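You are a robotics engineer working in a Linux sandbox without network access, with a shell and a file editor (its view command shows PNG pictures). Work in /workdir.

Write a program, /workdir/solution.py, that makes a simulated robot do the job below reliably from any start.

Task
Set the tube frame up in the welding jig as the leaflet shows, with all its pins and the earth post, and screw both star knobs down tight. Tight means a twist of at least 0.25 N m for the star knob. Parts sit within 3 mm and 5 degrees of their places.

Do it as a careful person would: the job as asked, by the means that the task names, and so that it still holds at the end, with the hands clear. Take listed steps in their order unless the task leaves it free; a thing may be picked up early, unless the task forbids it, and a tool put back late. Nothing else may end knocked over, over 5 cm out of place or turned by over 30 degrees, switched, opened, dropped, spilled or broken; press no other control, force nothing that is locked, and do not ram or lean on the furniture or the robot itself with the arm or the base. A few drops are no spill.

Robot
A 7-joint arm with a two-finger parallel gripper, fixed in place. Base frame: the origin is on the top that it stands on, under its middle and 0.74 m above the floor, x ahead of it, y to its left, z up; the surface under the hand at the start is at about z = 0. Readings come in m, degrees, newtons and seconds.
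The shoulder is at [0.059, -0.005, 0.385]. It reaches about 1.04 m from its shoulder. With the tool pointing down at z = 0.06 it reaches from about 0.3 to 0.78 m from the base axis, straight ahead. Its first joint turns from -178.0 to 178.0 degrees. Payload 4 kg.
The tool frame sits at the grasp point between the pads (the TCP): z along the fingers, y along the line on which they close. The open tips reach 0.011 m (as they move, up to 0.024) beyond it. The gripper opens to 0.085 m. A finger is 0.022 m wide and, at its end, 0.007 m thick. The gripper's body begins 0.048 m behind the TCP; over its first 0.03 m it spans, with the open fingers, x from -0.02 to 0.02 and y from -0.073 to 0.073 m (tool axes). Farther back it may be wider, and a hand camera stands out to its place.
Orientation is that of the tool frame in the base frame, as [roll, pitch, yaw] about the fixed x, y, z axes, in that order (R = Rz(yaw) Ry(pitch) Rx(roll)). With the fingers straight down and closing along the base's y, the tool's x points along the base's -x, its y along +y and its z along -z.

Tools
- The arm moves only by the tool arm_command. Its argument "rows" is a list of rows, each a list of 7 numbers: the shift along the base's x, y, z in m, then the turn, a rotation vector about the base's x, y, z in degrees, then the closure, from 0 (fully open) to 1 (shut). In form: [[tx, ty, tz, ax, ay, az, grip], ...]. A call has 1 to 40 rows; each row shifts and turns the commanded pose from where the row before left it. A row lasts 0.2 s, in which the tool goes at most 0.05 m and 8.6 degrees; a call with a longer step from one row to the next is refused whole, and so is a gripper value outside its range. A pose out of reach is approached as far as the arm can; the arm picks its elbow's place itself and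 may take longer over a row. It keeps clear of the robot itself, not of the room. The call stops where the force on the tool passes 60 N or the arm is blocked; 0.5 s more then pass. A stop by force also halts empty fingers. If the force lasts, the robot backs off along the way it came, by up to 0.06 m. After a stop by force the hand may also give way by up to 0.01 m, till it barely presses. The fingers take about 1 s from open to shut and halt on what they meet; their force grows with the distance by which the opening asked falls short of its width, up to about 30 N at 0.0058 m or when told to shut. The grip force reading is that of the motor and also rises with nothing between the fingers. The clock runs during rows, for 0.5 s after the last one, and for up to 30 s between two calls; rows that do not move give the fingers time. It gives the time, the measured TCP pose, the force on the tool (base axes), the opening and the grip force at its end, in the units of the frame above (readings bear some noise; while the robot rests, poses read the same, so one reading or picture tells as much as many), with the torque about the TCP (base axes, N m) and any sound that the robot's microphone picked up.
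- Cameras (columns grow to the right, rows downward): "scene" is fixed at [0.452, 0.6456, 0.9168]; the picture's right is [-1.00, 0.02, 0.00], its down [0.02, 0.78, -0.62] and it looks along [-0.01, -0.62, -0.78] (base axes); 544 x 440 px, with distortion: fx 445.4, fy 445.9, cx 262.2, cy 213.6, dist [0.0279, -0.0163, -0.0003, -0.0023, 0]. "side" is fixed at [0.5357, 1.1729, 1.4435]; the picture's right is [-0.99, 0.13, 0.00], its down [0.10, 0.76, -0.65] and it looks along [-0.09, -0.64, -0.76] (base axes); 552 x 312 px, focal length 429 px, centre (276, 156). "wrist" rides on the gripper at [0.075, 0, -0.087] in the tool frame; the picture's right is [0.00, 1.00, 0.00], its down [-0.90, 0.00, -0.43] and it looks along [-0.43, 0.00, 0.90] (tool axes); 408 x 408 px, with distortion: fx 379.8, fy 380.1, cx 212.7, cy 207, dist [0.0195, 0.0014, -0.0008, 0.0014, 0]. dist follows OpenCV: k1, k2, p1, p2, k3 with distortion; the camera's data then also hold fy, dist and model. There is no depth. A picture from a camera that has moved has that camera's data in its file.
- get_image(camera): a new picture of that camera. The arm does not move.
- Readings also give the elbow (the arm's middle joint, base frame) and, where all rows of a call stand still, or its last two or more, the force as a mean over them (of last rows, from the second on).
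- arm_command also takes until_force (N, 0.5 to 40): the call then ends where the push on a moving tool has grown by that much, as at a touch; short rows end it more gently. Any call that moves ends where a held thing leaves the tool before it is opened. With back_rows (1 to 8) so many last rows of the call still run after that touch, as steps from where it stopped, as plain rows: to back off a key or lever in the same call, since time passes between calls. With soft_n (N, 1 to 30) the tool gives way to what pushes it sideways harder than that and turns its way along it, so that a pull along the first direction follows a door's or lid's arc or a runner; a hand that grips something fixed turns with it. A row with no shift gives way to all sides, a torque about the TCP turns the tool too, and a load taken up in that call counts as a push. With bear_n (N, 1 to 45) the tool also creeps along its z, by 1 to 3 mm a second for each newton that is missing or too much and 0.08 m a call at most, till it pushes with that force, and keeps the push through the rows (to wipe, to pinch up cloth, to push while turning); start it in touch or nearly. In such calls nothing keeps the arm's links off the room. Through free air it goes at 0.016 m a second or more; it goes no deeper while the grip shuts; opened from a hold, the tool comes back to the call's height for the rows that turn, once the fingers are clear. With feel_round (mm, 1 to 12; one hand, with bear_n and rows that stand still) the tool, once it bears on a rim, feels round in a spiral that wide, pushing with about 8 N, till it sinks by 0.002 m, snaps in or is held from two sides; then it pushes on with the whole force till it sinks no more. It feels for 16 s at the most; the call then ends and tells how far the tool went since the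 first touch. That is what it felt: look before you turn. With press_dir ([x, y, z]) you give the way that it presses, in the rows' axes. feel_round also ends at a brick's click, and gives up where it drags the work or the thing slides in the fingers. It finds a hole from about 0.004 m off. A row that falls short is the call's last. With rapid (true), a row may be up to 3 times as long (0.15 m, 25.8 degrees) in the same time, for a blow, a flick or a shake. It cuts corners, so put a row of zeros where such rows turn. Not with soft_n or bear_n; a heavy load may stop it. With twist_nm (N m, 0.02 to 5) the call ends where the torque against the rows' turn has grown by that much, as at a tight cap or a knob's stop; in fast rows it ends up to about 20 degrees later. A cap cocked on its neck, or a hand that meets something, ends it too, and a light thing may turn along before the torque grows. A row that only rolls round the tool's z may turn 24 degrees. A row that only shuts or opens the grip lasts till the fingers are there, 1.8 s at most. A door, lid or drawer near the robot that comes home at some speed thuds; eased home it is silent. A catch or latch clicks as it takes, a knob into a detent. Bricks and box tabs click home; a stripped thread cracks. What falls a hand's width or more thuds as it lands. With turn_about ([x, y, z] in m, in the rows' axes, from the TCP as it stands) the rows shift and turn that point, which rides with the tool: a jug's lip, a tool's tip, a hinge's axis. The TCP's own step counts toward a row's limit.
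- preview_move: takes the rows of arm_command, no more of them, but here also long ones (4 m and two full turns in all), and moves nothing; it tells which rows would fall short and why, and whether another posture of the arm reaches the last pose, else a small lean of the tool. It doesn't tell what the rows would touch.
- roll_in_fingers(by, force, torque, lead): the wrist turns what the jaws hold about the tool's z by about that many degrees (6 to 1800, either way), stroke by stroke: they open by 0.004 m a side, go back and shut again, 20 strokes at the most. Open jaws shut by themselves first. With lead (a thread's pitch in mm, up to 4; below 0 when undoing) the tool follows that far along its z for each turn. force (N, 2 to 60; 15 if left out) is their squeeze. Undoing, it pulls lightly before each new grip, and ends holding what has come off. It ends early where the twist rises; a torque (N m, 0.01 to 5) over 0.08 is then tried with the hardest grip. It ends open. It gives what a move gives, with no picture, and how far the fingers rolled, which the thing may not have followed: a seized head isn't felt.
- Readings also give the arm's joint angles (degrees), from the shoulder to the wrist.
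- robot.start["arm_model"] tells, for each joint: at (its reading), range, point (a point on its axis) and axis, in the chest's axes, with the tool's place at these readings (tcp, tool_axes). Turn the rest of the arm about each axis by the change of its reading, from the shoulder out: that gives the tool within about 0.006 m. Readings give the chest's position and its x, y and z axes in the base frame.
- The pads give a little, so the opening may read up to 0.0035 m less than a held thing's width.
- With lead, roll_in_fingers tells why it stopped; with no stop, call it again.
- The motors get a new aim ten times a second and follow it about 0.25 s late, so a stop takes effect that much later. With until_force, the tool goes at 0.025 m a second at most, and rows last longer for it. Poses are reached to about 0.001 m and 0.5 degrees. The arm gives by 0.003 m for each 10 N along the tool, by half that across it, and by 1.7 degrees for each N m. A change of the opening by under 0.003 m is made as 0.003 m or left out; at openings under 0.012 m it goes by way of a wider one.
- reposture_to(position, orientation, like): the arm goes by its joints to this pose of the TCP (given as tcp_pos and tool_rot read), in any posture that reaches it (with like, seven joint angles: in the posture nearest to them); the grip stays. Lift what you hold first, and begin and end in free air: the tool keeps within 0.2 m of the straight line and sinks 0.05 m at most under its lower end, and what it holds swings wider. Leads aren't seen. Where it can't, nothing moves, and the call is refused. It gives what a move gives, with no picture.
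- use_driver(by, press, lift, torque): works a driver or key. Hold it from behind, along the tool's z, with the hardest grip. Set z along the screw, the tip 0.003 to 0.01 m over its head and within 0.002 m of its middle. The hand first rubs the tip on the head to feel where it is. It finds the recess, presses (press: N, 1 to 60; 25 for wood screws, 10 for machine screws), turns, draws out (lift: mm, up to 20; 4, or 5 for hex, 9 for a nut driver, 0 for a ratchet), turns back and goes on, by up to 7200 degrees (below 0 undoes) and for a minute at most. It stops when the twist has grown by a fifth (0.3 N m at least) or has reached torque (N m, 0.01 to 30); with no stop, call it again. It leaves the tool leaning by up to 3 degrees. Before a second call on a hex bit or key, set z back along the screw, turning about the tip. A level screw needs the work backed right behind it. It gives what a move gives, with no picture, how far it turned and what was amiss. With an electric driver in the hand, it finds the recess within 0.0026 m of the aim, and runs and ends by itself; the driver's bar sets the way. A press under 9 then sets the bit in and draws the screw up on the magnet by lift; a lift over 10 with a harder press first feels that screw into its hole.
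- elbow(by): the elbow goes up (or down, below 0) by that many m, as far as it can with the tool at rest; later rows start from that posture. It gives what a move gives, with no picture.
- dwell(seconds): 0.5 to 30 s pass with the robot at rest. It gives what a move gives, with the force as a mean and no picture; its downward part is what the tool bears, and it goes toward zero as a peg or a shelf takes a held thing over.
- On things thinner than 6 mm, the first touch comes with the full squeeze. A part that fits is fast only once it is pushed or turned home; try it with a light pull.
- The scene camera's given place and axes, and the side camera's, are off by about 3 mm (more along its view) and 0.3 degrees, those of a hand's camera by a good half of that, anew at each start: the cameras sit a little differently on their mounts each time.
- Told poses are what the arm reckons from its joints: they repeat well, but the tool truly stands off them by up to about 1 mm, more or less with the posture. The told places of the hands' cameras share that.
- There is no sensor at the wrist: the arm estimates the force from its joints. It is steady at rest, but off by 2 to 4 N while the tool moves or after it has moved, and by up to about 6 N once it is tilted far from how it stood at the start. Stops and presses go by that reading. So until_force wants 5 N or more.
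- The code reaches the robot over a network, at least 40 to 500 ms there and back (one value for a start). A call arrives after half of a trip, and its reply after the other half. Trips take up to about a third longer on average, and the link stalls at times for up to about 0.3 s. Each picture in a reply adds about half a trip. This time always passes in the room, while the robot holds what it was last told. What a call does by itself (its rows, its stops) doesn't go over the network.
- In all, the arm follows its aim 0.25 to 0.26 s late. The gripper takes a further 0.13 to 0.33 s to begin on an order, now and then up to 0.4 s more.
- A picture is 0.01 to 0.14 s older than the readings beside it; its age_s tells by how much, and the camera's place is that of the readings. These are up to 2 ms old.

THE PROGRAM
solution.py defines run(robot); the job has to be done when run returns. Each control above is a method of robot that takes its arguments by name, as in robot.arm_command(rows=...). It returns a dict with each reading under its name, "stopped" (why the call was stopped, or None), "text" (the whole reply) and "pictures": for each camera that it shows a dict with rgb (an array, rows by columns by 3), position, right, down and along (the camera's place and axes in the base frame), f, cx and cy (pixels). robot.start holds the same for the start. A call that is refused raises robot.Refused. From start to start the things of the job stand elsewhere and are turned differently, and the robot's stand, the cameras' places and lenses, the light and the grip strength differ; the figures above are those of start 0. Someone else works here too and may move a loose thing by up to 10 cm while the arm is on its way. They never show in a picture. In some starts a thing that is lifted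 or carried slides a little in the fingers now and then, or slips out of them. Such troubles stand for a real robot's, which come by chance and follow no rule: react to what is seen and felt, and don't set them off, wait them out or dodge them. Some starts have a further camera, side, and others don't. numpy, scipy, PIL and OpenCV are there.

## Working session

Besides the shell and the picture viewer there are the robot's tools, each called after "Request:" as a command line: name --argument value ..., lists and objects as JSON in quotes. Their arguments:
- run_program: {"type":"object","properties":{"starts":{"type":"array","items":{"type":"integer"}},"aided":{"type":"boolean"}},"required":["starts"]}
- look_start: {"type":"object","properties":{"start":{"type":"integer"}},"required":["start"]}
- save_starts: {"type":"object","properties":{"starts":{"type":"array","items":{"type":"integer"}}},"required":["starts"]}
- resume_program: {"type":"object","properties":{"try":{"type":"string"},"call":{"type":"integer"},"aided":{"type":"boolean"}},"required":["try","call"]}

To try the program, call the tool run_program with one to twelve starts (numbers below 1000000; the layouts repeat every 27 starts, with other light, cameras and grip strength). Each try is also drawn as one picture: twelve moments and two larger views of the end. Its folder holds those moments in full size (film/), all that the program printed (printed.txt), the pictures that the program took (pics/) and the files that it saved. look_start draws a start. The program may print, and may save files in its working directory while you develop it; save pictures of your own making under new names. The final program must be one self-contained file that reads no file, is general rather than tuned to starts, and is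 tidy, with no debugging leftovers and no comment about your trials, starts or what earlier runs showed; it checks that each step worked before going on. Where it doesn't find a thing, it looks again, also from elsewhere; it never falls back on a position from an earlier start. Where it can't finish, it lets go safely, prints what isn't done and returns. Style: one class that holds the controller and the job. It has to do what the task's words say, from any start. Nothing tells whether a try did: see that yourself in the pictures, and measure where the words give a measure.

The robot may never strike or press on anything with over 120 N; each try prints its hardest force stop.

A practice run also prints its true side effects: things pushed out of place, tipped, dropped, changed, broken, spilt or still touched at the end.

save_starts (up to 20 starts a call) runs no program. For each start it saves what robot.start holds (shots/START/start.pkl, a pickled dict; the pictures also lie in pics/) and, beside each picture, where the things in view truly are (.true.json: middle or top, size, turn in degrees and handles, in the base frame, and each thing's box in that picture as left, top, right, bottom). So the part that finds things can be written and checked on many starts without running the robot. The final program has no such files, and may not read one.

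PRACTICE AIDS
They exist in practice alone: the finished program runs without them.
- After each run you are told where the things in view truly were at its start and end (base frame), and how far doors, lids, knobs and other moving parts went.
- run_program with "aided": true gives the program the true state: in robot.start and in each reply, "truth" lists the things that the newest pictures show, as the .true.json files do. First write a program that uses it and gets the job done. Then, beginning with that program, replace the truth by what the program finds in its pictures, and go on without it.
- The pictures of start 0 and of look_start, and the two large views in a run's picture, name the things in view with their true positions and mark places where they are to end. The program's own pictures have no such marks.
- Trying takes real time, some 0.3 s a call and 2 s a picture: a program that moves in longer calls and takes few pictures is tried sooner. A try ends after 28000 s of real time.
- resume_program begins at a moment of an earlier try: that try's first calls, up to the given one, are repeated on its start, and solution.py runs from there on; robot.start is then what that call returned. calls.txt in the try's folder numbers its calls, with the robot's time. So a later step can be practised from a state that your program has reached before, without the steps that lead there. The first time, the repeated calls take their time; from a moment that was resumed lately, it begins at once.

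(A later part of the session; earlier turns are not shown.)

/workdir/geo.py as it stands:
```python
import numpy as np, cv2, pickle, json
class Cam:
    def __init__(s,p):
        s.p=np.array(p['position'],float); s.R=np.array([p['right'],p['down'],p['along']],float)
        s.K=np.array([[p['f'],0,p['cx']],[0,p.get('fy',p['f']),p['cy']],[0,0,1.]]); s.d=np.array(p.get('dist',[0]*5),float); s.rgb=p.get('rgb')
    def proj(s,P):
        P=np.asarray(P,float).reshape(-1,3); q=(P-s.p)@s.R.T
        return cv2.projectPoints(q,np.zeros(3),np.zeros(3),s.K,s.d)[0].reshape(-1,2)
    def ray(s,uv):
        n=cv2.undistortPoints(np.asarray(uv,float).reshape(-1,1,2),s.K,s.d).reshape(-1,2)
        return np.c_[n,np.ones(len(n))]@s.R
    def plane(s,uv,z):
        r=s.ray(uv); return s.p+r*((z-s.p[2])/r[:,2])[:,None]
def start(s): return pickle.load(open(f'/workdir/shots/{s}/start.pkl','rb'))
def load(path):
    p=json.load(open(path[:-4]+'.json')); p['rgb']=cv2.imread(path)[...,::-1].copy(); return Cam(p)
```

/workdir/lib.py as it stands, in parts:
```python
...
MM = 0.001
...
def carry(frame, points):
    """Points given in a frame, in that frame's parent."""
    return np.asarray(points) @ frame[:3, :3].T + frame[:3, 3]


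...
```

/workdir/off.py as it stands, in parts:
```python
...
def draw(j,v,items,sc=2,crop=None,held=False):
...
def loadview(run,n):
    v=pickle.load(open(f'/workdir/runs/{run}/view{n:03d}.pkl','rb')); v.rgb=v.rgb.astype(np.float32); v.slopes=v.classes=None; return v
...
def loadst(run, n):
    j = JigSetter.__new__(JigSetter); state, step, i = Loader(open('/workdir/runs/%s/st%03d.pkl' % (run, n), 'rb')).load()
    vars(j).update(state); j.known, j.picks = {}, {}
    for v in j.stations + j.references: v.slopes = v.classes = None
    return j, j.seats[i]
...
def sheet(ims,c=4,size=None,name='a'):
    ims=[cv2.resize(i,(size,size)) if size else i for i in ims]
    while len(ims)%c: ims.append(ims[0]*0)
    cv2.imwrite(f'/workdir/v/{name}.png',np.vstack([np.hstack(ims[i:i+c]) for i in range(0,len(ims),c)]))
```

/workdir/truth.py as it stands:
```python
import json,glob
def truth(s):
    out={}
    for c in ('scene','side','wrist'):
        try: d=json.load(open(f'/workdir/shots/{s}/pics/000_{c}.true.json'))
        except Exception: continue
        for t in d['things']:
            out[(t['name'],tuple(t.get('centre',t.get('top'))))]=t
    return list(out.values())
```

```bash
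cd /workdir && cat src/h_handle.py src/z_job.py; cat off.py t26.py sh.sh ed.py
```

```text
    # ------------------------------------------------------------------ handling parts

    def approach(self, plan):
        """Goes to just over a part and fits the plan to a last look. Tells whether the plan holds."""
        before = plan.thing.pose
        self.set_gap(plan.opening)
        self.travel(plan.tool @ pose((0, 0, -HOVER)))
        as_known = self.relocate(plan.thing, self.snap())
        change = plan.thing.pose @ invert(before)
        plan.tool, plan.lift = change @ plan.tool, [change @ tool for tool in plan.lift]
        return as_known

    def drag(self, plan):
        """Draws a part along the table under the shut finger tips, then looks where it has got to."""
        self.set_gap(0)
        self.line(plan.tool @ pose((0, 0, -0.03)))
        self.feel_to(shifted(plan.tool, UP * 0.004), shifted(plan.tool, -UP * 0.004))
        self.line(self.aim, shifted(self.aim, plan.slide), step=0.002, bear_n=12, press_dir=(-UP).tolist())
        self.rise()
        self.set_gap(FULL_GAP)
        self.look_again(plan.tool[:3, 3])

    def pick(self, plan):
        """Comes down on a part, grips it and lifts it."""
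        self.line(plan.tool @ pose((0, 0, -0.06)))
        if not self.feel_to(plan.tool):
            raise Setback("the fingers met something on the way down")
        in_hand = self.centred(invert(self.tool) @ plan.tool @ plan.in_hand, plan.in_hand)
        self.set_gap(0)
        askew = 0.002 <= self.gap - plan.width < 0.012
        if not (askew or self.spans(plan.width)):
            raise Setback("the fingers did not get hold of it")
        self.forget(plan.thing)
        self.held = Record(kind=plan.thing.kind, in_hand=in_hand, width=self.gap if askew else plan.width)
        for tool in plan.lift:
            self.line(tool, step=0.015)
        if askew:
            self.held.in_hand = pose(roll=15) @ in_hand
            raise Setback("it sits askew between the fingers")

    @staticmethod
    def centred(in_hand, planned):
        """A part's pose in the hand once the pads have squared and centred it."""
        off = twist_of(in_hand @ invert(planned))
        return twisted(off * (1, 0, 1, 0, 1, 0)) @ planned

    def check_hold(self, view):
        """Measures how the held part sits between the fingers, where it may have slid down or swung."""
        held, down = self.held, -view.tool[2, :3]
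        pads = view.tool @ pose((0, 0, self.tip_reach(self.gap) - 0.007), pitch=bearing(down[[2, 0]]))
        slips = np.array(list(itertools.product(range(-6, 7), range(-2, 13), range(-24, 25, 2))))
        on_pads = invert(pads) @ view.tool @ held.in_hand
        swung = {turn: pads @ pose(pitch=turn) @ on_pads for turn in set(slips[:, 2])}
        frames = [shifted(swung[turn], pads[:3, :3] @ (x, 0, z) * MM) for x, z, turn in slips]
        odds = np.abs(slips) @ (0.012, 0.003, 0.004)
        best = np.argmax(self.likeness(held.kind, frames, [view], held=True, like=swung[0]) - odds)
        across = pads[:3, 0] * slips[best, 0] * MM
        expected = shifted(frames[best], -across * (norm(across) < 0.0025))
        loose = leeway(0.7, 0.3, 1, 0.1, 1, 0.1, invert(expected) @ pads)
        frame = self.fit(held.kind, frames[best], [view], loose, held=True, reaches=(2, 1.5, 1, 1), expected=expected)
        held.in_hand = invert(view.tool) @ frame

    def jig_in(self, view):
        """The jig's pose as one close view shows it, which takes out the arm's own errors there."""
        before = [thing for thing in self.things if thing.seat is not None]
        solids = [solid - (0, 0, 0, 0.002) for thing in before for solid in self.solids(thing.kind, thing.pose)]
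        if self.held:
            solids += [solid - (0, 0, 0, 0.002) for solid in self.solids(self.held.kind, view.tool @ self.held.in_hand)]
        arm = leeway(0.7, 0.7, 0.7, 0.05, 0.05, 0.15, invert(self.jig.pose) @ view.tool)
        return self.fit("jig", self.jig.pose, [view], arm, solids)

    def put(self, plan):
        """Carries the held part to its goal and lets go of it there."""
        for _ in range(2):
            self.travel(shifted(plan.goal @ invert(self.held.in_hand), UP * HOVER))
            self.line(shifted(plan.goal @ invert(self.held.in_hand), UP * PEEK))
            view = self.snap()
            self.check_hold(view)
            if plan.seat is None:
                self.feel_to(shifted(plan.goal @ invert(self.held.in_hand), -UP * 0.002))
                break
            goal = self.jig_in(view) @ invert(self.jig.pose) @ plan.goal
            if self.enter(plan, goal):
                break
            self.rise()
        else:
            raise Setback("it does not go into its place")
        kind, self.held = self.held.kind, None
        if plan.seat is not None and kind == "knob":
            self.fill(plan.seat)
            plan.seat.loose = not self.screw(plan, goal)
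        self.set_gap(plan.release)
        if plan.attitude is None:
            self.line(self.aim @ pose((0, 0, -0.04)), step=0.004)
        self.rise()
        if plan.attitude is None:
            self.set_gap(FULL_GAP)
            self.look_again(plan.goal[:3, 3])
        elif plan.seat is None:
            self.things.append(new_thing(kind, plan.goal, plan.attitude, 0.0015))

    def fill(self, seat):
        self.things.append(new_thing(seat.kind, self.jig.pose @ seat.pose))
        self.things[-1].seat = seat

    def filled(self, seat):
        return any(thing.seat is seat for thing in self.things)

    def rise(self):
        self.line(shifted(self.aim, UP * HOVER))

    def enter(self, plan, goal):
        """Feels the held part into its seat. Tells whether it went in."""
        held, seated = self.held, self.jig.pose @ plan.seat.pose

        def height():
            return carry(self.tool @ held.in_hand, self.skin(held.kind))[self.skin(held.kind)[:, 2] == 0, 2].max() - seated[2, 3]

        tools = [goal @ pose(np.multiply(offset, MM), pitch=pitch) @ invert(held.in_hand)
                 for *offset, pitch in ENTRIES[held.kind]]
        self.line(tools[0])
        lag = (self.aim[:3, :3] - self.tool[:3, :3]) @ held.in_hand[:3, 3]
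        self.feel_to(*[shifted(tool, lag) for tool in tools], force=20)
        if held.kind == "knob":
            return self.catch_thread(goal[:3, 3], plan.sweep)
        if held.kind not in TUBES and height() > goal[2, 3] - seated[2, 3] + 0.006:
            self.command([self.aim] * 2, bear_n=15, feel_round=4, press_dir=(-UP).tolist())
        return height() < (0.005 if held.kind in TUBES else 0.012)

    def swing(self, axis, angle, step=8.0, lead=0.0, **options):
        """Turns the tool clockwise about the vertical through a point, going down by a lead each turn."""
        count = math.ceil(abs(angle) / step)
        return self.command([pose(axis - UP * lead * turn / 360, -turn) @ pose(-axis) @ self.aim
                             for turn in np.arange(1, count + 1) * angle / count], **options)

    def catch_thread(self, axis, sweep):
        """Turns a knob on its stud's end under a light push, then pulls to feel whether it holds."""
        self.swing(axis, sweep, lead=PITCH, twist_nm=0.6)
        rest = shifted(self.aim, UP * (self.tool[2, 3] - self.aim[2, 3]))
        self.line(shifted(rest, UP * 0.003))
        caught = self.tool[2, 3] < rest[2, 3] + 0.0015
        self.line(rest)
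        return caught

    def screw(self, plan, goal):
        """Screws a knob down stroke by stroke. Tells whether it ended down on its bar and tight.

        The twist is read from how far the wrist lags behind its aim.
        """
        axis, start = goal[:3, 3], goal @ invert(plan.in_hand)

        def resists():
            self.swing(axis, 5, step=1)
            return turn_between(self.aim, self.tool)[2] > TIGHTENING * WRIST_GIVE

        turned = 0
        while turned < 2 * 360 * THREAD / PITCH:
            stroke = (bearing(start[:, 0]) - bearing(self.aim[:, 0]) + 30) % 360 - 30
            turned += max(stroke, 20)
            self.set_gap(plan.width + 0.01)
            self.swing(axis, -stroke)
            self.line(shifted(start, UP * max(0, THREAD - PITCH * turned / 360)))
            self.set_gap(0)
            self.swing(axis, plan.sweep - 5, lead=PITCH, twist_nm=0.5)
            if resists() and resists():
                return turned + plan.sweep > 0.8 * 360 * THREAD / PITCH
        return False

    def check_seat(self, seat, views, felt):
        """Notes the part that some views show in a seat or beside it. One that was felt home needs less proof.

        A shut mitre hardly shows, but it keeps its two tubes from lying far off lengthwise.
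        """
        seated, block = self.jig_in(views[0]) @ seat.pose, seat.kind in BLOCKS
        jointed = seat.kind in MITRED and any(other.kind == "short" and (other is seat or self.filled(other)) for other in self.seats)
        seen = self.settle(seat.kind, "upright", seated, views, 0.024 if block and not jointed else 0.006)
        rival = None if felt else self.rival(seen, views)
        if seen.score < (0.33 if felt else 0.45) or rival and rival.score > seen.score + 0.03:
            return
        along, across, *_, turn = np.abs(twist_of(invert(seated) @ seen.pose))
        slack = 0.0026 if block else 0.0015
        if along < (0.0045 if jointed else slack) and across < slack and (turn < math.radians(3) or not block):
            self.fill(seat)
        elif block and seen.score > 0.5:
            seen.astray = True
            self.things.append(seen)

    def all_in_order(self):
        return not self.missing(PARTS) and not any(thing.astray for thing in self.things)

    def inspect(self, seat, felt):
        """Looks whether a seat is filled and, after a setback there, whether the top layer still lies right."""
        self.set_gap(FULL_GAP)
        views = self.revisit(self.references)
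        if not views:
            raise Setback("found no place to look from")
        if seat.kind in self.missing(PARTS) and seat.kind != "knob":
            self.check_seat(seat, views, felt)
        if seat.setbacks and self.all_in_order():
            seated = [thing for thing in self.things if thing.seat]
            for thing in seated:
                on_top = all(other.seat.pose[2, 3] <= thing.seat.pose[2, 3] for other in seated)
                if on_top and thing.kind in BLOCKS and thing.seat is not seat:
                    self.forget(thing)
                    self.check_seat(thing.seat, views, False)
        if self.all_in_order() and len(views) == len(self.references):
            self.references = views
            for view in views:
                view.before, view.things = None, list(self.things)
        return views

    def set_down(self):
        """Lowers the held part where it is till it touches, and lets go of it."""
        self.feel_to(shifted(self.aim, UP * (self.level - self.aim[2, 3])))
        self.held = None
        self.set_gap(self.gap + 0.008)
        self.rise()

    def park(self):
        """Sets the held part down on a clear spot of the table."""
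        held = self.held
        thing = new_thing(held.kind, self.tool @ held.in_hand)
        for drop, attitude in itertools.product((0, 0.006, 0.02), ATTITUDES[held.kind]):
            spots = self.free_spots(thing, attitude)
            goals = [(rank / 4, shifted(spot.pose, UP * drop) @ pose(yaw=turn)) for rank, spot in enumerate(spots)
                     for turn in self.spins(held.kind, attitude)]
            place = goals and self.way_in([goal @ invert(held.in_hand) for _, goal in goals], [cost for cost, _ in goals],
                                          held.width, (4, 2.5), self.obstacles())
            if place:
                return self.put(Record(goal=goals[place.index][1], release=place.opening, seat=None, attitude=attitude))
        return self.set_down()

    def free_hand(self):
        """Sets down what the hand holds, and takes the hand up and away from what it may touch."""
        if not self.held:
            self.set_gap(max(self.gap + 0.006 * (self.closure == 1), 0.03))
        if self.tool[2, 3] < self.level + 0.125:
            self.line(self.aim @ pose((0, 0, -0.04)) if not self.held else self.aim)
            self.line(shifted(self.aim, UP * max(0, self.level + 0.14 - self.aim[2, 3])))
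        if self.held:
            self.park()
        self.set_gap(FULL_GAP)

    def recover(self, seat):
        """Frees the hand after a setback and looks what has become of the things, ever more widely."""
        place = self.tool[:3, 3]
        self.free_hand()
        self.forget(*[thing for thing in self.things if thing.astray])
        self.look_again(place)
        views = self.inspect(seat, False)
        if self.missing(PARTS):
            self.search(place, views)
    # ------------------------------------------------------------------ the job

    def __init__(self, robot):
        self.robot = robot
        self.closure = self.level = 0.0
        self.things, self.known, self.picks = [], {}, {}
        self.dice = np.random.default_rng(0)
        self.held = self.table = self.jig = None
        self.stations, self.references, self.in_doubt = [], [], np.zeros(3)
        self.seats = self.leaflet_order()
        self.note(robot.start)
        self.mount = self.told_mount = invert(self.tool) @ self.told_camera(robot.start["pictures"]["wrist"])
        self.learn_arm()
        self.calibrated = False
        self.first_view = self.make_view(robot.start["pictures"]["wrist"], True)

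    @staticmethod
    def leaflet_order():
        """The parts' places in the jig, in the order of the leaflet."""
        def seat(kind, x, y, z=0.0, yaw=0):
            return Record(kind=kind, pose=pose((x, y, z), yaw), loose=False, moves=0, setbacks=[])

        tube, bar = BLOCKS["long"][2], BLOCKS["bar"][2]
        return ([seat("pin", *hole, -SHANK) for hole in np.vstack([OUTER_PINS, INNER_PINS])]
                + [seat("long", 0, 0.075, yaw=0), seat("long", 0, -0.075, yaw=180),
                   seat("short", 0.125, 0, yaw=-90), seat("short", -0.125, 0, yaw=90),
                   seat("cross", 0.075, 0, yaw=90), seat("cross", -0.075, 0, yaw=90)]
                + [seat("bar", *stud, tube, 90) for stud in STUDS]
                + [seat("knob", *stud, tube + bar) for stud in STUDS]
                + [seat("post", *EARTH_HOLE, -SHANK)])

    def advance(self, seat):
        """Makes one move towards filling a seat."""
        plan = self.plan(seat)
        if not self.approach(plan):
            return
        if plan.slide is not None:
            self.drag(plan)
            return
        self.pick(plan)
        self.put(plan)
        if plan.seat is not None:
            self.inspect(seat, True)
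            if not self.filled(seat):
                raise Setback("it does not lie in its place")

    def work(self):
        """Fills the seats in their order, with as many moves and fresh starts as that takes."""
        upset = False
        while seat := next((seat for seat in self.seats if not self.filled(seat)), None):
            last = [setback for setback in seat.setbacks[-5:] if "slipped" not in setback]
            seat.moves += 1
            if seat.moves > 50 or len(last) == 5 and len(set(last)) == 1:
                raise Setback(f"the {seat.kind} did not get to its place")
            try:
                if upset or self.missing(PARTS) and seat.moves == 1:
                    self.recover(seat)
                else:
                    self.advance(seat)
                upset = False
            except Setback as setback:
                print(f"{seat.kind}: {setback}")
                seat.setbacks.append(str(setback))
                upset = True

    def run(self):
        """Does the job, leaves the hand empty and clear, and tells what is not done."""
        try:
            self.survey()
            self.work()
        except Setback as setback:
            print(f"Giving up: {setback}.")
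        for step in (self.free_hand, self.set_down):
            if self.held or step == self.free_hand:
                with contextlib.suppress(Setback):
                    step()
        undone = [f"{seat.kind} at {np.round(seat.pose[:2, 3] / MM)} mm {'is not tight' if seat.loose else 'is not in place'}"
                  for seat in self.seats if seat.loose or not self.filled(seat)]
        print("Not done: " + "; ".join(undone) if undone else "The frame is set up and clamped.")
import importlib, numpy as np, cv2, pickle, json, glob
from lib import *
import lib
from geo import start
from truth import truth
np.set_printoptions(precision=4,suppress=True,linewidth=200)
class Fake:
    class Refused(Exception): pass
    def __init__(s,k): s.start=start(k)
def setter(k): return JigSetter(Fake(k))
J=json.load(open('/workdir/jigs.json'))
def staged(s):
    j=setter(s); x,y,t=J[str(s)]; jig=pose((x,y,0.04),t)
    j.jig=Record(kind='jig',pose=jig,doubt=0.); j.things=[j.jig]
    j.table=j.box((-0.64,-0.415,-1),(0.64,0.455,2),jig)
    j.reading=dict(j.reading)
    def repose(tool,q): j.reading['joint angles']=q; j.aim=j.tool=tool; j.hops+=1; return True
    j.repose=repose; j.hops=0
    return j
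def surveyed(path,cal=True):
    import re
    k=int(re.search(r'start(\d+)',path).group(1))%27
    j=setter(k); d=pickle.load(open(f'/workdir/runs/{path}/survey.pkl','rb'))
    j.told_mount=d['mount']; j.jig=Record(kind='jig',pose=d['jig'],doubt=0.); j.things=[j.jig]; j.table=d['table']
    for v in d['views']+d['fixed']:
        v.rgb=v.rgb.astype(np.float32); v.slopes=v.classes=None; v.open=j.finger_mask(v)
    if cal: j.calibrate(d['views']); j.learn_wood(d['views'])
    return j,d['views'],d['fixed'],k
def draw(j,v,items,sc=2,crop=None,held=False):
    im=cv2.resize(v.rgb[...,::-1].astype(np.uint8),None,fx=sc,fy=sc,interpolation=cv2.INTER_CUBIC)
    for kind,f in items:
        p,_=j.shown_edges(v,kind,f,(),held)
        for u in j.project(v,carry(f,p)):
            cv2.circle(im,tuple(np.round((u*sc+(sc-1)/2)*4).astype(int)),2,(0,255,0),-1,cv2.LINE_AA,2)
    if crop is not None:
        u=j.project(v,np.array(crop[0])); r=int(crop[1]*sc)
        im=cv2.getRectSubPix(im,(2*r,2*r),(float(np.clip(u[0]*sc,0,im.shape[1]-1)),float(np.clip(u[1]*sc,0,im.shape[0]-1))))
    return im
def pic(j,path,gap=0.0852):
    p=json.load(open(path[:-4]+'.json')); p['rgb']=cv2.imread(path)[...,::-1].copy(); j.gap=gap
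    return j.make_view(p,'wrist' in path)
def stocked(path):
    j,V,F,k=surveyed(path,False); d=pickle.load(open(f'/workdir/runs/{path}/survey.pkl','rb'))
    j.things=d['things']; j.jig=j.things[0]; j.mount_error=d['error']; j.wood=d['wood']; j.calibrated=True; j.level=j.jig.pose[2,3]-JIG_SIZE[2]
    j.reading=dict(j.reading); j.hops=0
    def repose(tool,q): j.reading['joint angles']=q; j.aim=j.tool=tool; j.hops+=1; return True
    j.repose=repose
    return j,V,F,k
def loadview(run,n):
    v=pickle.load(open(f'/workdir/runs/{run}/view{n:03d}.pkl','rb')); v.rgb=v.rgb.astype(np.float32); v.slopes=v.classes=None; return v
def loadck(run,n):
    import re
    j=JigSetter.__new__(JigSetter); st,seats,i,c=pickle.load(open(f'/workdir/runs/{run}/ck{n:02d}.pkl','rb')); vars(j).update(st); j.jig.seat=None; j.known={}; j.picks={}
    for t in j.things: t.astray=getattr(t,'astray',False)
    return j,seats
def tw(T): t = twist_of(T); return np.r_[t[:3] * 1000, np.degrees(t[3:])]
def top(j,size=460,c=(0.35,0.1),span=1.3):
    im=np.full((size,size,3),255,np.uint8)
    px=lambda p:np.round(np.c_[size/2-(p[:,1]-c[1])*size/span,size/2-(p[:,0]-c[0])*size/span]).astype(np.int32)
    for t in j.things:
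        if t.kind=='unseen': continue
        cv2.polylines(im,[cv2.convexHull(px(carry(t.pose,j.skin(t.kind))))],True,(0,0,0) if t.seat is None else (0,150,0),1)
    return im

def restock(run):
    """checkpoint 0 with the survey's views evaluated anew"""
    j,seats=loadck(run,0); L=open(f'/workdir/runs/{run}/log.txt').read(); n0=int(L.split('=== SEAT 0')[1].split('call')[1].split()[0])
    V=[loadview(run,n) for n in sorted(int(f[-7:-4]) for f in glob.glob(f'/workdir/runs/{run}/view*.pkl')) if n<=n0]
    for v in V: v.camera=v.tool@j.mount; v.open=j.finger_mask(v)
    j.things=[j.jig]; j.things.append(j.find_leaflet(V))
    j.things+=j.take_stock(V,{'rack':1}); j.things+=j.take_stock(V,PARTS)
    return j,seats,V

class Loader(pickle.Unpickler):
    def persistent_load(s, p):
        return None if p == 'none' else pickle.load(open('/workdir/runs/%s/view%03d.pkl' % p, 'rb')).rgb.astype(np.float32)
def loadst(run, n):
    j = JigSetter.__new__(JigSetter); state, step, i = Loader(open('/workdir/runs/%s/st%03d.pkl' % (run, n), 'rb')).load()
    vars(j).update(state); j.known, j.picks = {}, {}
    for v in j.stations + j.references: v.slopes = v.classes = None
    return j, j.seats[i]
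def sts(run): return sorted(int(f.split('/st')[-1][:-4]) for f in glob.glob(f'/workdir/runs/{run}/st*.pkl'))
def sheet(ims,c=4,size=None,name='a'):
    ims=[cv2.resize(i,(size,size)) if size else i for i in ims]
    while len(ims)%c: ims.append(ims[0]*0)
    cv2.imwrite(f'/workdir/v/{name}.png',np.vstack([np.hstack(ims[i:i+c]) for i in range(0,len(ims),c)]))
from off import *
import sys
# views of a run with the things known at state ST drawn: RUN ST n...
run=sys.argv[1]; j,_=loadst(run,int(sys.argv[2])); ims=[]
ns=[int(a) for a in sys.argv[3:]] or sorted(int(f.split('view')[-1][:-4]) for f in glob.glob(f'runs/{run}/view*.pkl'))[:12]
for n in ns:
    v=loadview(run,n); v.camera=v.tool@j.mount
    im=draw(j,v,[(t.kind,t.pose) for t in j.things if t.kind not in('jig','unseen')],0.85 if len(ns)>6 else 1.13)
    cv2.putText(im,str(n),(5,15),0,.5,(255,255,255)); ims.append(im)
sheet(ims,4 if len(ns)>6 else 3)
#!/bin/bash
# usage: sh.sh RUN FROMCALL TOCALL [width] : the events of a log between two calls
awk -v a=$2 -v b=$3 '/^ #[0-9]/{n=substr($1,2)+0} n>=a && n<=b' runs/$1/log.txt | grep -E "^(===|DROP|STRAY|STOCK \[.+\]|SEEN|SAID|PLAN|REVIEW|RELOC|SURVEY|HOLD|ENTER|SCREW|GLIDE|   REFUSED)|STOP" | sed -E "s/array//g; s/'//g; s/ +/ /g; s/-> \[[^]]*\] \[[^]]*\]//; s/the commanded pose is now the measured one//" | cut -c1-${4:-170}
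def sub(f,a,b,n=1):
    f='/workdir/src/'+f+'.py' if '/' not in f else f
    s=open(f).read(); assert a in s,(f,a); open(f,'w').write(s.replace(a,b) if n==0 else s.replace(a,b,n))
def meth(f,name,new):
    """replace a method (with decorators) by new text ('' deletes)"""
    import re
    f='/workdir/src/'+f+'.py'; s=open(f).read()
    m=re.search(r'(    @staticmethod\n)?    def %s\(.*?(?=\n    (?:def |@|# ----)|\Z)'%name,s,re.S); assert m,name
    s=s[:m.start()]+(new.strip('\n')+'\n' if new else '')+s[m.end()+(0 if new else 1):]; open(f,'w').write(s)
```

```bash
cd /workdir && grep -n "=== .* seat 14" runs/027_start33/log.txt | head -3; grep -n "=== .* seat 12" runs/027_start42/log.txt | head -3; ls runs/027_start33 | head -30; ./sh.sh 027_start33 $(grep "=== .* seat 14" runs/027_start33/log.txt | head -1 | awk '{print $NF}') 9999 200 | head -120
```

```text
1108:=== ADVANCE seat 14 bar [50.  0.] call 559
1132:=== RECOVER seat 14 bar [50.  0.] call 570
922:=== ADVANCE seat 12 cross [75.  0.] call 478
946:=== RECOVER seat 12 cross [75.  0.] call 489
calls.txt
film
film.png
log.txt
pics
printed.txt
solution.py
st036.pkl
st057.pkl
st076.pkl
st099.pkl
st120.pkl
st143.pkl
st166.pkl
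st179.pkl
st192.pkl
st206.pkl
st222.pkl
st234.pkl
st245.pkl
st261.pkl
st281.pkl
st296.pkl
st313.pkl
st332.pkl
st346.pkl
st361.pkl
st380.pkl
st390.pkl
st404.pkl
SEEN True felt cross [-75. 0.] [ 0.51 -0.68 -0.1 ] 0.75 
SEEN True unfelt cross [75. 0.] [ 1.13 -0.28 0.3 ] 0.74 
SEEN True unfelt short [-125. 0.] [-0.69 -0.01 0.43] 0.62 
SEEN True unfelt short [125. 0.] [-1.01 0.36 0.05] 0.54 
SEEN True unfelt long [ 0. -75.] [-1.01 1.39 0.19] 0.61 
SEEN True unfelt long [ 0. 75.] [-0.78 0.48 0.07] 0.57 
=== ADVANCE seat 14 bar [50. 0.] call 559
PLAN 1.4s (bar, upright, ([556.03, 138.26, 0.08]), seat, cost 1.3, tilt, -5, -5, open 46, hand, ([ 1.29, -0. , 27.48]), 1)
RELOC 0.0s True bar upright [556.57 139.29 0.08] yaw -37.3 like 0.71
DROP hover bar [51. 1. 99.]
SAID bar: it has slipped
=== RECOVER seat 14 bar [50. 0.] call 570
REVIEW 3.1s missing {bar: 1}
SEEN True unfelt bar [50. 0.] [-0.49 0.19 0.07] 0.69 
=== ADVANCE seat 15 bar [-50. 0.] call 582
PLAN 0.7s (bar, upright, ([550.1 , 54.99, 0.08]), seat, cost 1.4, tilt, 0, 0, open 46, hand, ([ 0. , -0. , 29.12]), 1)
RELOC 0.0s True bar upright [549.95 55.41 0.08] yaw -44.7 like 0.70
DROP mid bar [-113. 37. 121.]
SAID bar: it has slipped
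=== RECOVER seat 15 bar [-50. 0.] call 593
STOCK [post inverted jig[-276. 149. -10.] roll -0 pitch -0 s1.07 | true off None tilt None]
REVIEW 3.5s missing {bar: 1}
SEEN True unfelt bar [-50. 0.] [-0.5 1.44 -0.06] 0.52 
SEEN True unfelt bar [50. 0.] [-0.84 0.42 0.09] 0.68 
=== ADVANCE seat 16 knob [50. 0.] call 604
PLAN 0.1s (knob, upright, ([249.45, 170.58, 0.08]), seat, cost 0.4, tilt, 0, 0, open 55, hand, ([ 0. , -0. , 34.21]), 1)
RELOC 0.2s True knob upright [248.43 171.52 0.08] yaw -146.6 like 0.55
DROP hover knob [ 50. 0. 151.]
SAID knob: it has slipped
=== RECOVER seat 16 knob [50. 0.] call 616
REVIEW 1.4s missing {knob: 1}
STRAY 29.8s [625, 627] knob upright jig[50. 1. 58.] roll -0 pitch -2 s0.81 | true off None tilt None
STRAY 47.0s [625, 627] [629, 631] knob upright jig[50. 0. 59.] roll -0 pitch 1 s0.78 | true off None tilt None
=== ADVANCE seat 16 knob [50. 0.] call 631
PLAN 0.4s (knob, upright, ([297.74, -84.99, 86.4 ]), spot, cost 2.8, tilt, -4, -5, open 55, hand, ([ 2.03, -0. , 35.03]), 1)
RELOC 0.2s True knob upright [297.67 -85.23 86.39] yaw 158.8 like 0.52
HOLD [ 0.11 -0.14 0.82 0. -0.46 -0. ] like 0.52
 #642 t1836 arm_com {until_force: 8, d: [-0.2, 0.1, -43.2, -0.4, -0.1, 0.0, 1.0]}  F [1. 0.2 0.8] gap 37.6 Tz 0.19 STOP stopped in row 10: the force on the tool changed by as much as was asked; the co
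=== ADVANCE seat 16 knob [50. 0.] call 644
PLAN 0.0s (knob, upright, ([ 156.14, -297.59, 0.08]), seat, cost 0.4, tilt, 0, 0, open 55, hand, ([ 0. , -0. , 34.21]), 1)
RELOC 0.2s True knob upright [ 155.65 -297.18 0.08] yaw 108.4 like 0.54
HOLD [ 0.3 -0.07 -0.28 -0. 0.28 0. ] like 0.42
ENTER True
 #706 t2038 arm_com {twist_nm: 0.5, d: [0.1, 0.0, -1.1, 0.0, 0.0, -252.1, 1.0]}  F [-1. 0.4 0.1] gap 37.2 Tz -0.24 q [-20 34 0 143 -2 4 64] STOP stopped in row 9: the torque grew by the amount asked; 
SCREW True
=== ADVANCE seat 17 knob [-50. 0.] call 715
PLAN 0.1s (knob, upright, ([486.19, 254.04, 0.08]), seat, cost 0.4, tilt, 0, 0, open 55, hand, ([ 0. , -0. , 34.21]), 1)
RELOC 0.1s True knob upright [485.94 254.19 0.08] yaw -151.9 like 0.55
HOLD [ 0.2 -0.01 -0.33 -0. 0.23 -0. ] like 0.39
ENTER True
 #777 t2264 arm_com {twist_nm: 0.5, d: [-0.1, -0.1, -1.1, 0.0, 0.0, -252.1, 1.0]}  F [ 1. 1.1 -0.4] gap 37.2 Tz -0.08 q [ -2 35 1 133 -4 12 100] STOP stopped in row 5: the torque grew by the amount as
SCREW True
=== ADVANCE seat 18 post [150. 100.] call 786
PLAN 1.9s (post, inverted, ([632.38, 40.43, 61.08]), spot, cost 16.1, tilt, 59, -31, open 42, hand, ([16.1 , 0. , 9.32]), 1)
SAID post: it is no longer where it was
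=== RECOVER seat 18 post [150. 100.] call 791
STOCK [post upright jig[-291. 156. -9.] roll 0 pitch 0 s1.28 | true off None tilt None]
REVIEW 2.6s missing {}
=== ADVANCE seat 18 post [150. 100.] call 805
PLAN 1.2s (post, upright, ([648.26, 46.3 , 0.08]), seat, cost 1.0, tilt, 0, 0, open 42, hand, ([ 0. , -0. , 44.41]), 1)
RELOC 0.1s True post upright [648.17 45.92 0.08] yaw -134.9 like 0.46
DROP mid post [ 59. 166. 105.]
SAID post: it has slipped
=== RECOVER seat 18 post [150. 100.] call 816
STOCK [post upright jig[ 59. 165. -10.] roll -0 pitch 0 s1.40 | true off None tilt None]
REVIEW 1.4s missing {}
=== ADVANCE seat 18 post [150. 100.] call 827
PLAN 1.1s (post, upright, ([ 408.09, -207.82, 0.08]), seat, cost 1.0, tilt, 0, 0, open 42, hand, ([ 0. , -0. , 44.41]), 1)
RELOC 0.1s True post upright [ 408.28 -208.08 0.08] yaw -134.9 like 0.48
HOLD [-0.3 -0.08 0.44 0.01 -0.27 -0. ] like 0.40
ENTER True
SEEN True felt post [150. 100.] [0.38 0.81 0. ] 0.50 
SAID The frame is set up and clamped.
SAID real 3426 calls 849
```

```bash
cd /workdir && tail -30 runs/027_start33/printed.txt | cut -c1-250; ls runs/027_start33/film runs/027_start33/view*.pkl | tail -32 | tr '\n' ' '; cat > t45.py <<'E'
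from off import *
import sys
# crops round a jig point: RUN ST x y z(mm) radius n...
run=sys.argv[1]; j,_=loadst(run,int(sys.argv[2])); ims=[]
p=carry(j.jig.pose,np.array(list(map(float,sys.argv[3:6])))*MM); r=float(sys.argv[6])
for n in map(int,sys.argv[7:]):
    v=loadview(run,n); v.camera=v.tool@j.mount
    for items in ([],[(t.kind,t.pose) for t in j.things if t.kind not in('jig','unseen')]):
        im=draw(j,v,items,340/(2*r),(p,r)); cv2.putText(im,str(n),(5,15),0,.5,(255,255,255)); ims.append(im)
sheet(ims,4,340)
E
python3 t45.py 027_start33 604 -50 0 37 110 602 604 625 627 847 849
```

```text
The frame is set up and clamped.
real 3426 calls 849
runs/027_start33/view718.pkl runs/027_start33/view725.pkl runs/027_start33/view784.pkl runs/027_start33/view786.pkl runs/027_start33/view791.pkl runs/027_start33/view798.pkl runs/027_start33/view800.pkl runs/027_start33/view803.pkl runs/027_start33/view805.pkl runs/027_start33/view809.pkl runs/027_start33/view820.pkl runs/027_start33/view822.pkl runs/027_start33/view825.pkl runs/027_start33/view827.pkl runs/027_start33/view830.pkl runs/027_start33/view838.pkl runs/027_start33/view845.pkl runs/027_start33/view847.pkl  runs/027_start33/film: 00_0s.png 01_65s.png 02_157s.png 03_222s.png 04_350s.png 05_544s.png 06_858s.png 07_1149s.png 08_1423s.png 09_1664s.png 10_2085s.png 11_2438s.png Traceback (most recent call last):
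  File "/workdir/t45.py", line 7, in <module>
    v=loadview(run,n); v.camera=v.tool@j.mount
  File "/workdir/off.py", line 50, in loadview
    v=pickle.load(open(f'/workdir/runs/{run}/view{n:03d}.pkl','rb')); v.rgb=v.rgb.astype(np.float32); v.slopes=v.classes=None; return v
                  ~~~~^^^^^^^^^^^^^^^^^^^^^^^^^^^^^^^^^^^^^^^^^^^^^
FileNotFoundError: [Errno 2] No such file or directory: '/workdir/runs/027_start33/view849.pkl'
```

```bash
cd /workdir && ls runs/027_start33/view*.pkl | sed 's/.*view//; s/.pkl//' | tr '\n' ' ' | cut -c 500-; python3 t45.py 027_start33 604 -50 0 37 110 602 604 625 627 845 847
```

```text
 599 602 604 607 620 622 625 627 629 631 634 641 647 654 713 715 718 725 784 786 791 798 800 803 805 809 820 822 825 827 830 838 845 847 
```

View /workdir/v/a.png

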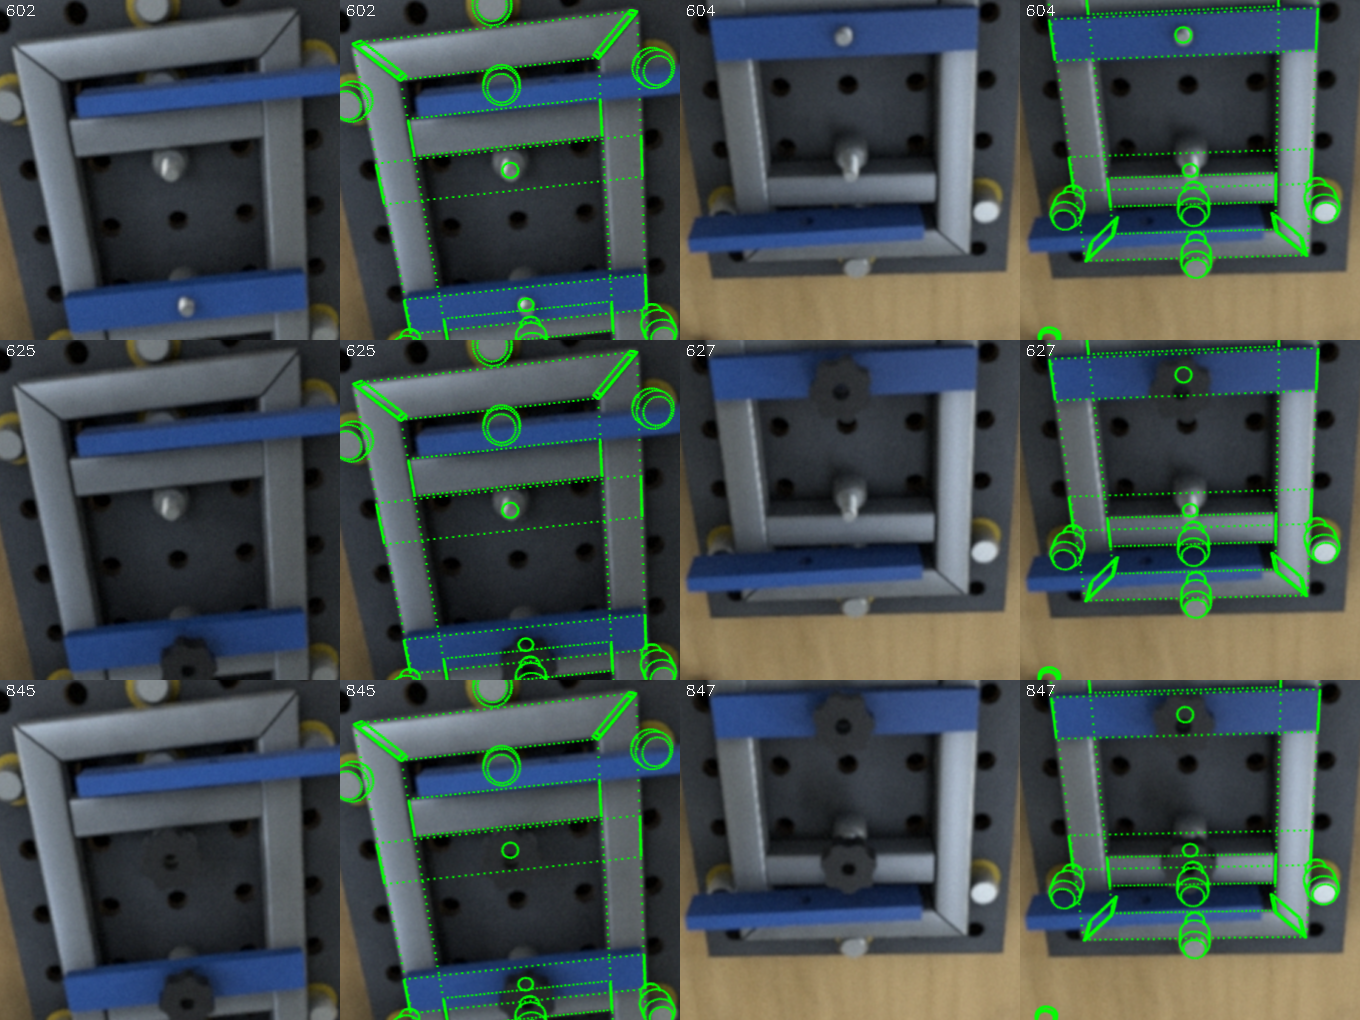

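```bash
cd /workdir && ./sh.sh 027_start42 $(grep "=== .* seat 12" runs/027_start42/log.txt | head -1 | awk '{print $NF}') 9999 200 | head -70;  ls runs/027_start42/view*.pkl | sed 's/.*view//; s/.pkl//' | tr '\n' ' ' | cut -c 400-
```

```text
SEEN True felt short [-125. 0.] [-2.42 -0.91 0.13] 0.67 
SEEN True unfelt short [125. 0.] [ 2.13 -0.16 0.12] 0.68 
SEEN True unfelt long [ 0. -75.] [1.32 1.25 0.2 ] 0.66 
SEEN True unfelt long [ 0. 75.] [1.37 0.57 0.02] 0.67 
=== ADVANCE seat 12 cross [75. 0.] call 478
PLAN 0.1s (cross, upright, ([ 408.36, -197.83, 0.02]), seat, cost 0.3, tilt, 0, 0, open 43, hand, ([-28. , -0. , 31.34]), 1)
RELOC 0.0s True cross upright [ 409.07 -196.94 0.02] yaw -60.1 like 0.64
DROP hover cross [75. 27. 91.]
SAID cross: it has slipped
=== RECOVER seat 12 cross [75. 0.] call 489
REVIEW 1.7s missing {cross: 1}
SEEN True unfelt cross [75. 0.] [ 0.75 -0.26 1.39] 0.75 
SEEN True unfelt short [-125. 0.] [-2.57 0.08 0.49] 0.54 
SEEN True unfelt short [125. 0.] [-0.49 0.52 0.33] 0.67 
SEEN True unfelt long [ 0. -75.] [0.22 0.4 0.61] 0.59 
SEEN True unfelt long [ 0. 75.] [ 0.69 -2.13 1.49] 0.62 
=== ADVANCE seat 13 cross [-75. 0.] call 500
PLAN 0.1s (cross, upright, ([ 638.54, -265.59, 0.02]), seat, cost 0.3, tilt, 0, 0, open 43, hand, ([-28. , -0. , 31.34]), 1)
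RELOC 0.0s True cross upright [ 638.84 -264.94 0.02] yaw -49.9 like 0.62
DROP hover cross [-75. 27. 106.]
SAID cross: it has slipped
=== RECOVER seat 13 cross [-75. 0.] call 513
STOCK [knob upright jig[-280. -16. -27.] roll -0 pitch -0 s1.58 | true off None tilt None, bar upright jig[-216. 61. -34.] roll 0 pitch -0 s1.52 | true off [-1. 0. 0.] tilt 0, post upright jig[-160. 1
REVIEW 7.5s missing {cross: 1}
SEEN True unfelt cross [-75. 0.] [ 2.44 -0.65 1.78] 0.62 
SEEN True unfelt cross [75. 0.] [ 1.7 -0.41 1.42] 0.70 
SEEN True unfelt short [-125. 0.] [-0.24 0.63 0.34] 0.55 
SEEN True unfelt short [125. 0.] [-0.75 0.72 0.49] 0.57 
SEEN True unfelt long [ 0. -75.] [-1.54 -0.85 0.25] 0.55 
SEEN True unfelt long [ 0. 75.] [ 1.59 -1.14 1.15] 0.52 
=== ADVANCE seat 14 bar [50. 0.] call 526
PLAN 1.4s (bar, upright, ([587.05, 458.27, 0.02]), seat, cost 0.8, tilt, 0, 0, open 46, hand, ([ 0. , -0. , 26.62]), 1)
RELOC 0.0s True bar upright [587.71 457.32 0.02] yaw 8.1 like 0.75
DROP mid bar [-12. 80. 146.]
SAID bar: it has slipped
=== RECOVER seat 14 bar [50. 0.] call 538
STOCK [post upright jig[-160. 149. -9.] roll -0 pitch 0 s1.48 | true off None tilt None, bar upright jig[-216. 61. -34.] roll 0 pitch 0 s1.42 | true off [-1. 0. 0.] tilt 0]
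REVIEW 3.1s missing {bar: 1}
SEEN False unfelt bar [50. 0.] [3.19 6.46 0.41] 0.42 
STRAY 9.3s [547, 549] bar upright jig[-12. 79. 30.] roll 0 pitch 0 s1.17 | true off [-1. 1. -0.] tilt 0
STRAY 15.4s [547, 549] [551, 553] bar upright jig[-12. 79. 31.] roll -0 pitch 0 s1.19 | true off [-1. 1. -0.] tilt 0
=== ADVANCE seat 14 bar [50. 0.] call 553
PLAN 0.4s (bar, upright, ([398.31, 211.62, 64.71]), seat, cost 0.9, tilt, 0, 0, open 46, hand, ([ 0. , -0. , 29.12]), 1)
RELOC 0.0s True bar upright [398.24 211.48 64.71] yaw -0.8 like 0.76
HOLD [-0.17 0.14 0.1 -0. -0.23 0.03] like 0.60
ENTER True
SEEN True felt bar [50. 0.] [ 0.53 -0.22 -0.04] 0.71 
=== ADVANCE seat 15 bar [-50. 0.] call 572
PLAN 1.1s (bar, upright, ([380.33, 416.06, 0.02]), seat, cost 1.8, tilt, 0, 0, open 36, hand, ([ 0. , -0. , 29.12]), 1)
RELOC 0.0s True bar upright [381.89 415.68 0.02] yaw -2.0 like 0.76
DROP hover bar [-50. -1. 101.]
SAID bar: it has slipped
=== RECOVER seat 15 bar [-50. 0.] call 584
STOCK [knob upright jig[-280. -15. -27.] roll -0 pitch -0 s1.62 | true off None tilt None, knob upright jig[-237. -132. -27.] roll -0 pitch 0 s1.58 | true off None tilt None, post upright jig[-160. 14
REVIEW 5.7s missing {bar: 1}
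SEEN False unfelt bar [-50. 0.] [-2.43 6.47 0.12] 0.32 
STRAY 10.7s [597, 599] bar upright jig[-50. -0. 39.] roll 7 pitch 4 s1.03 | true off [-0. 0. -0.] tilt 9
STRAY 15.1s [597, 599] [601, 603] bar upright jig[-50. -0. 39.] roll -7 pitch -4 s1.05 | true off [-0. 0. -0.] tilt 9
=== ADVANCE seat 15 bar [-50. 0.] call 603
PLAN 0.3s (bar, upright, ([319.34, 250.78, 72.73]), seat, cost 0.9, tilt, -4, 0, open 46, hand, ([ 0. , -0. , 26.62]), 1)
RELOC 0.0s True bar upright [320.1 250.74 72.69] yaw 172.0 like 0.74
HOLD [ 0.05 0.17 1.15 -0. -1.73 0. ] like 0.58
 #615 t1430 arm_com {until_force: 20, d: [-0.1, 0.0, -27.0, 0.0, 0.0, 0.0, 1.0]}  F [ 1.6 -2. -1.2] gap 28.1 Tz 0.00 STOP stopped in row 9: the force on the tool changed by as much as was asked; the c
ENTER True
SEEN True felt bar [-50. 0.] [ 0.76 -2.33 2.12] 0.66 
SEEN True unfelt bar [50. 0.] [ 0.24 0.25 -0.16] 0.73 
=== ADVANCE seat 16 knob [50. 0.] call 623
PLAN 0.1s (knob, upright, ([187.41, 437.1 , 0.02]), seat, cost 0.5, tilt, 0, 0, open 55, hand, ([ 0. , -0. , 34.21]), 1)
RELOC 0.2s True knob upright [187.66 437.33 0.02] yaw -82.3 like 0.56
DROP mid knob [-166. -63. 107.]
 461 469 476 478 481 493 495 498 500 504 518 521 524 526 530 542 544 547 549 551 553 556 563 570 572 575 590 594 597 599 601 603 606 613 621 623 626 637 639 642 644 646 648 651 658 717 719 722 729 788 790 793 807 809 812 814 
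```

```bash
cd /workdir && python3 t45.py 027_start42 526 0 0 25 150 498 500 524 526 812 814
```

```text
(no output)
```

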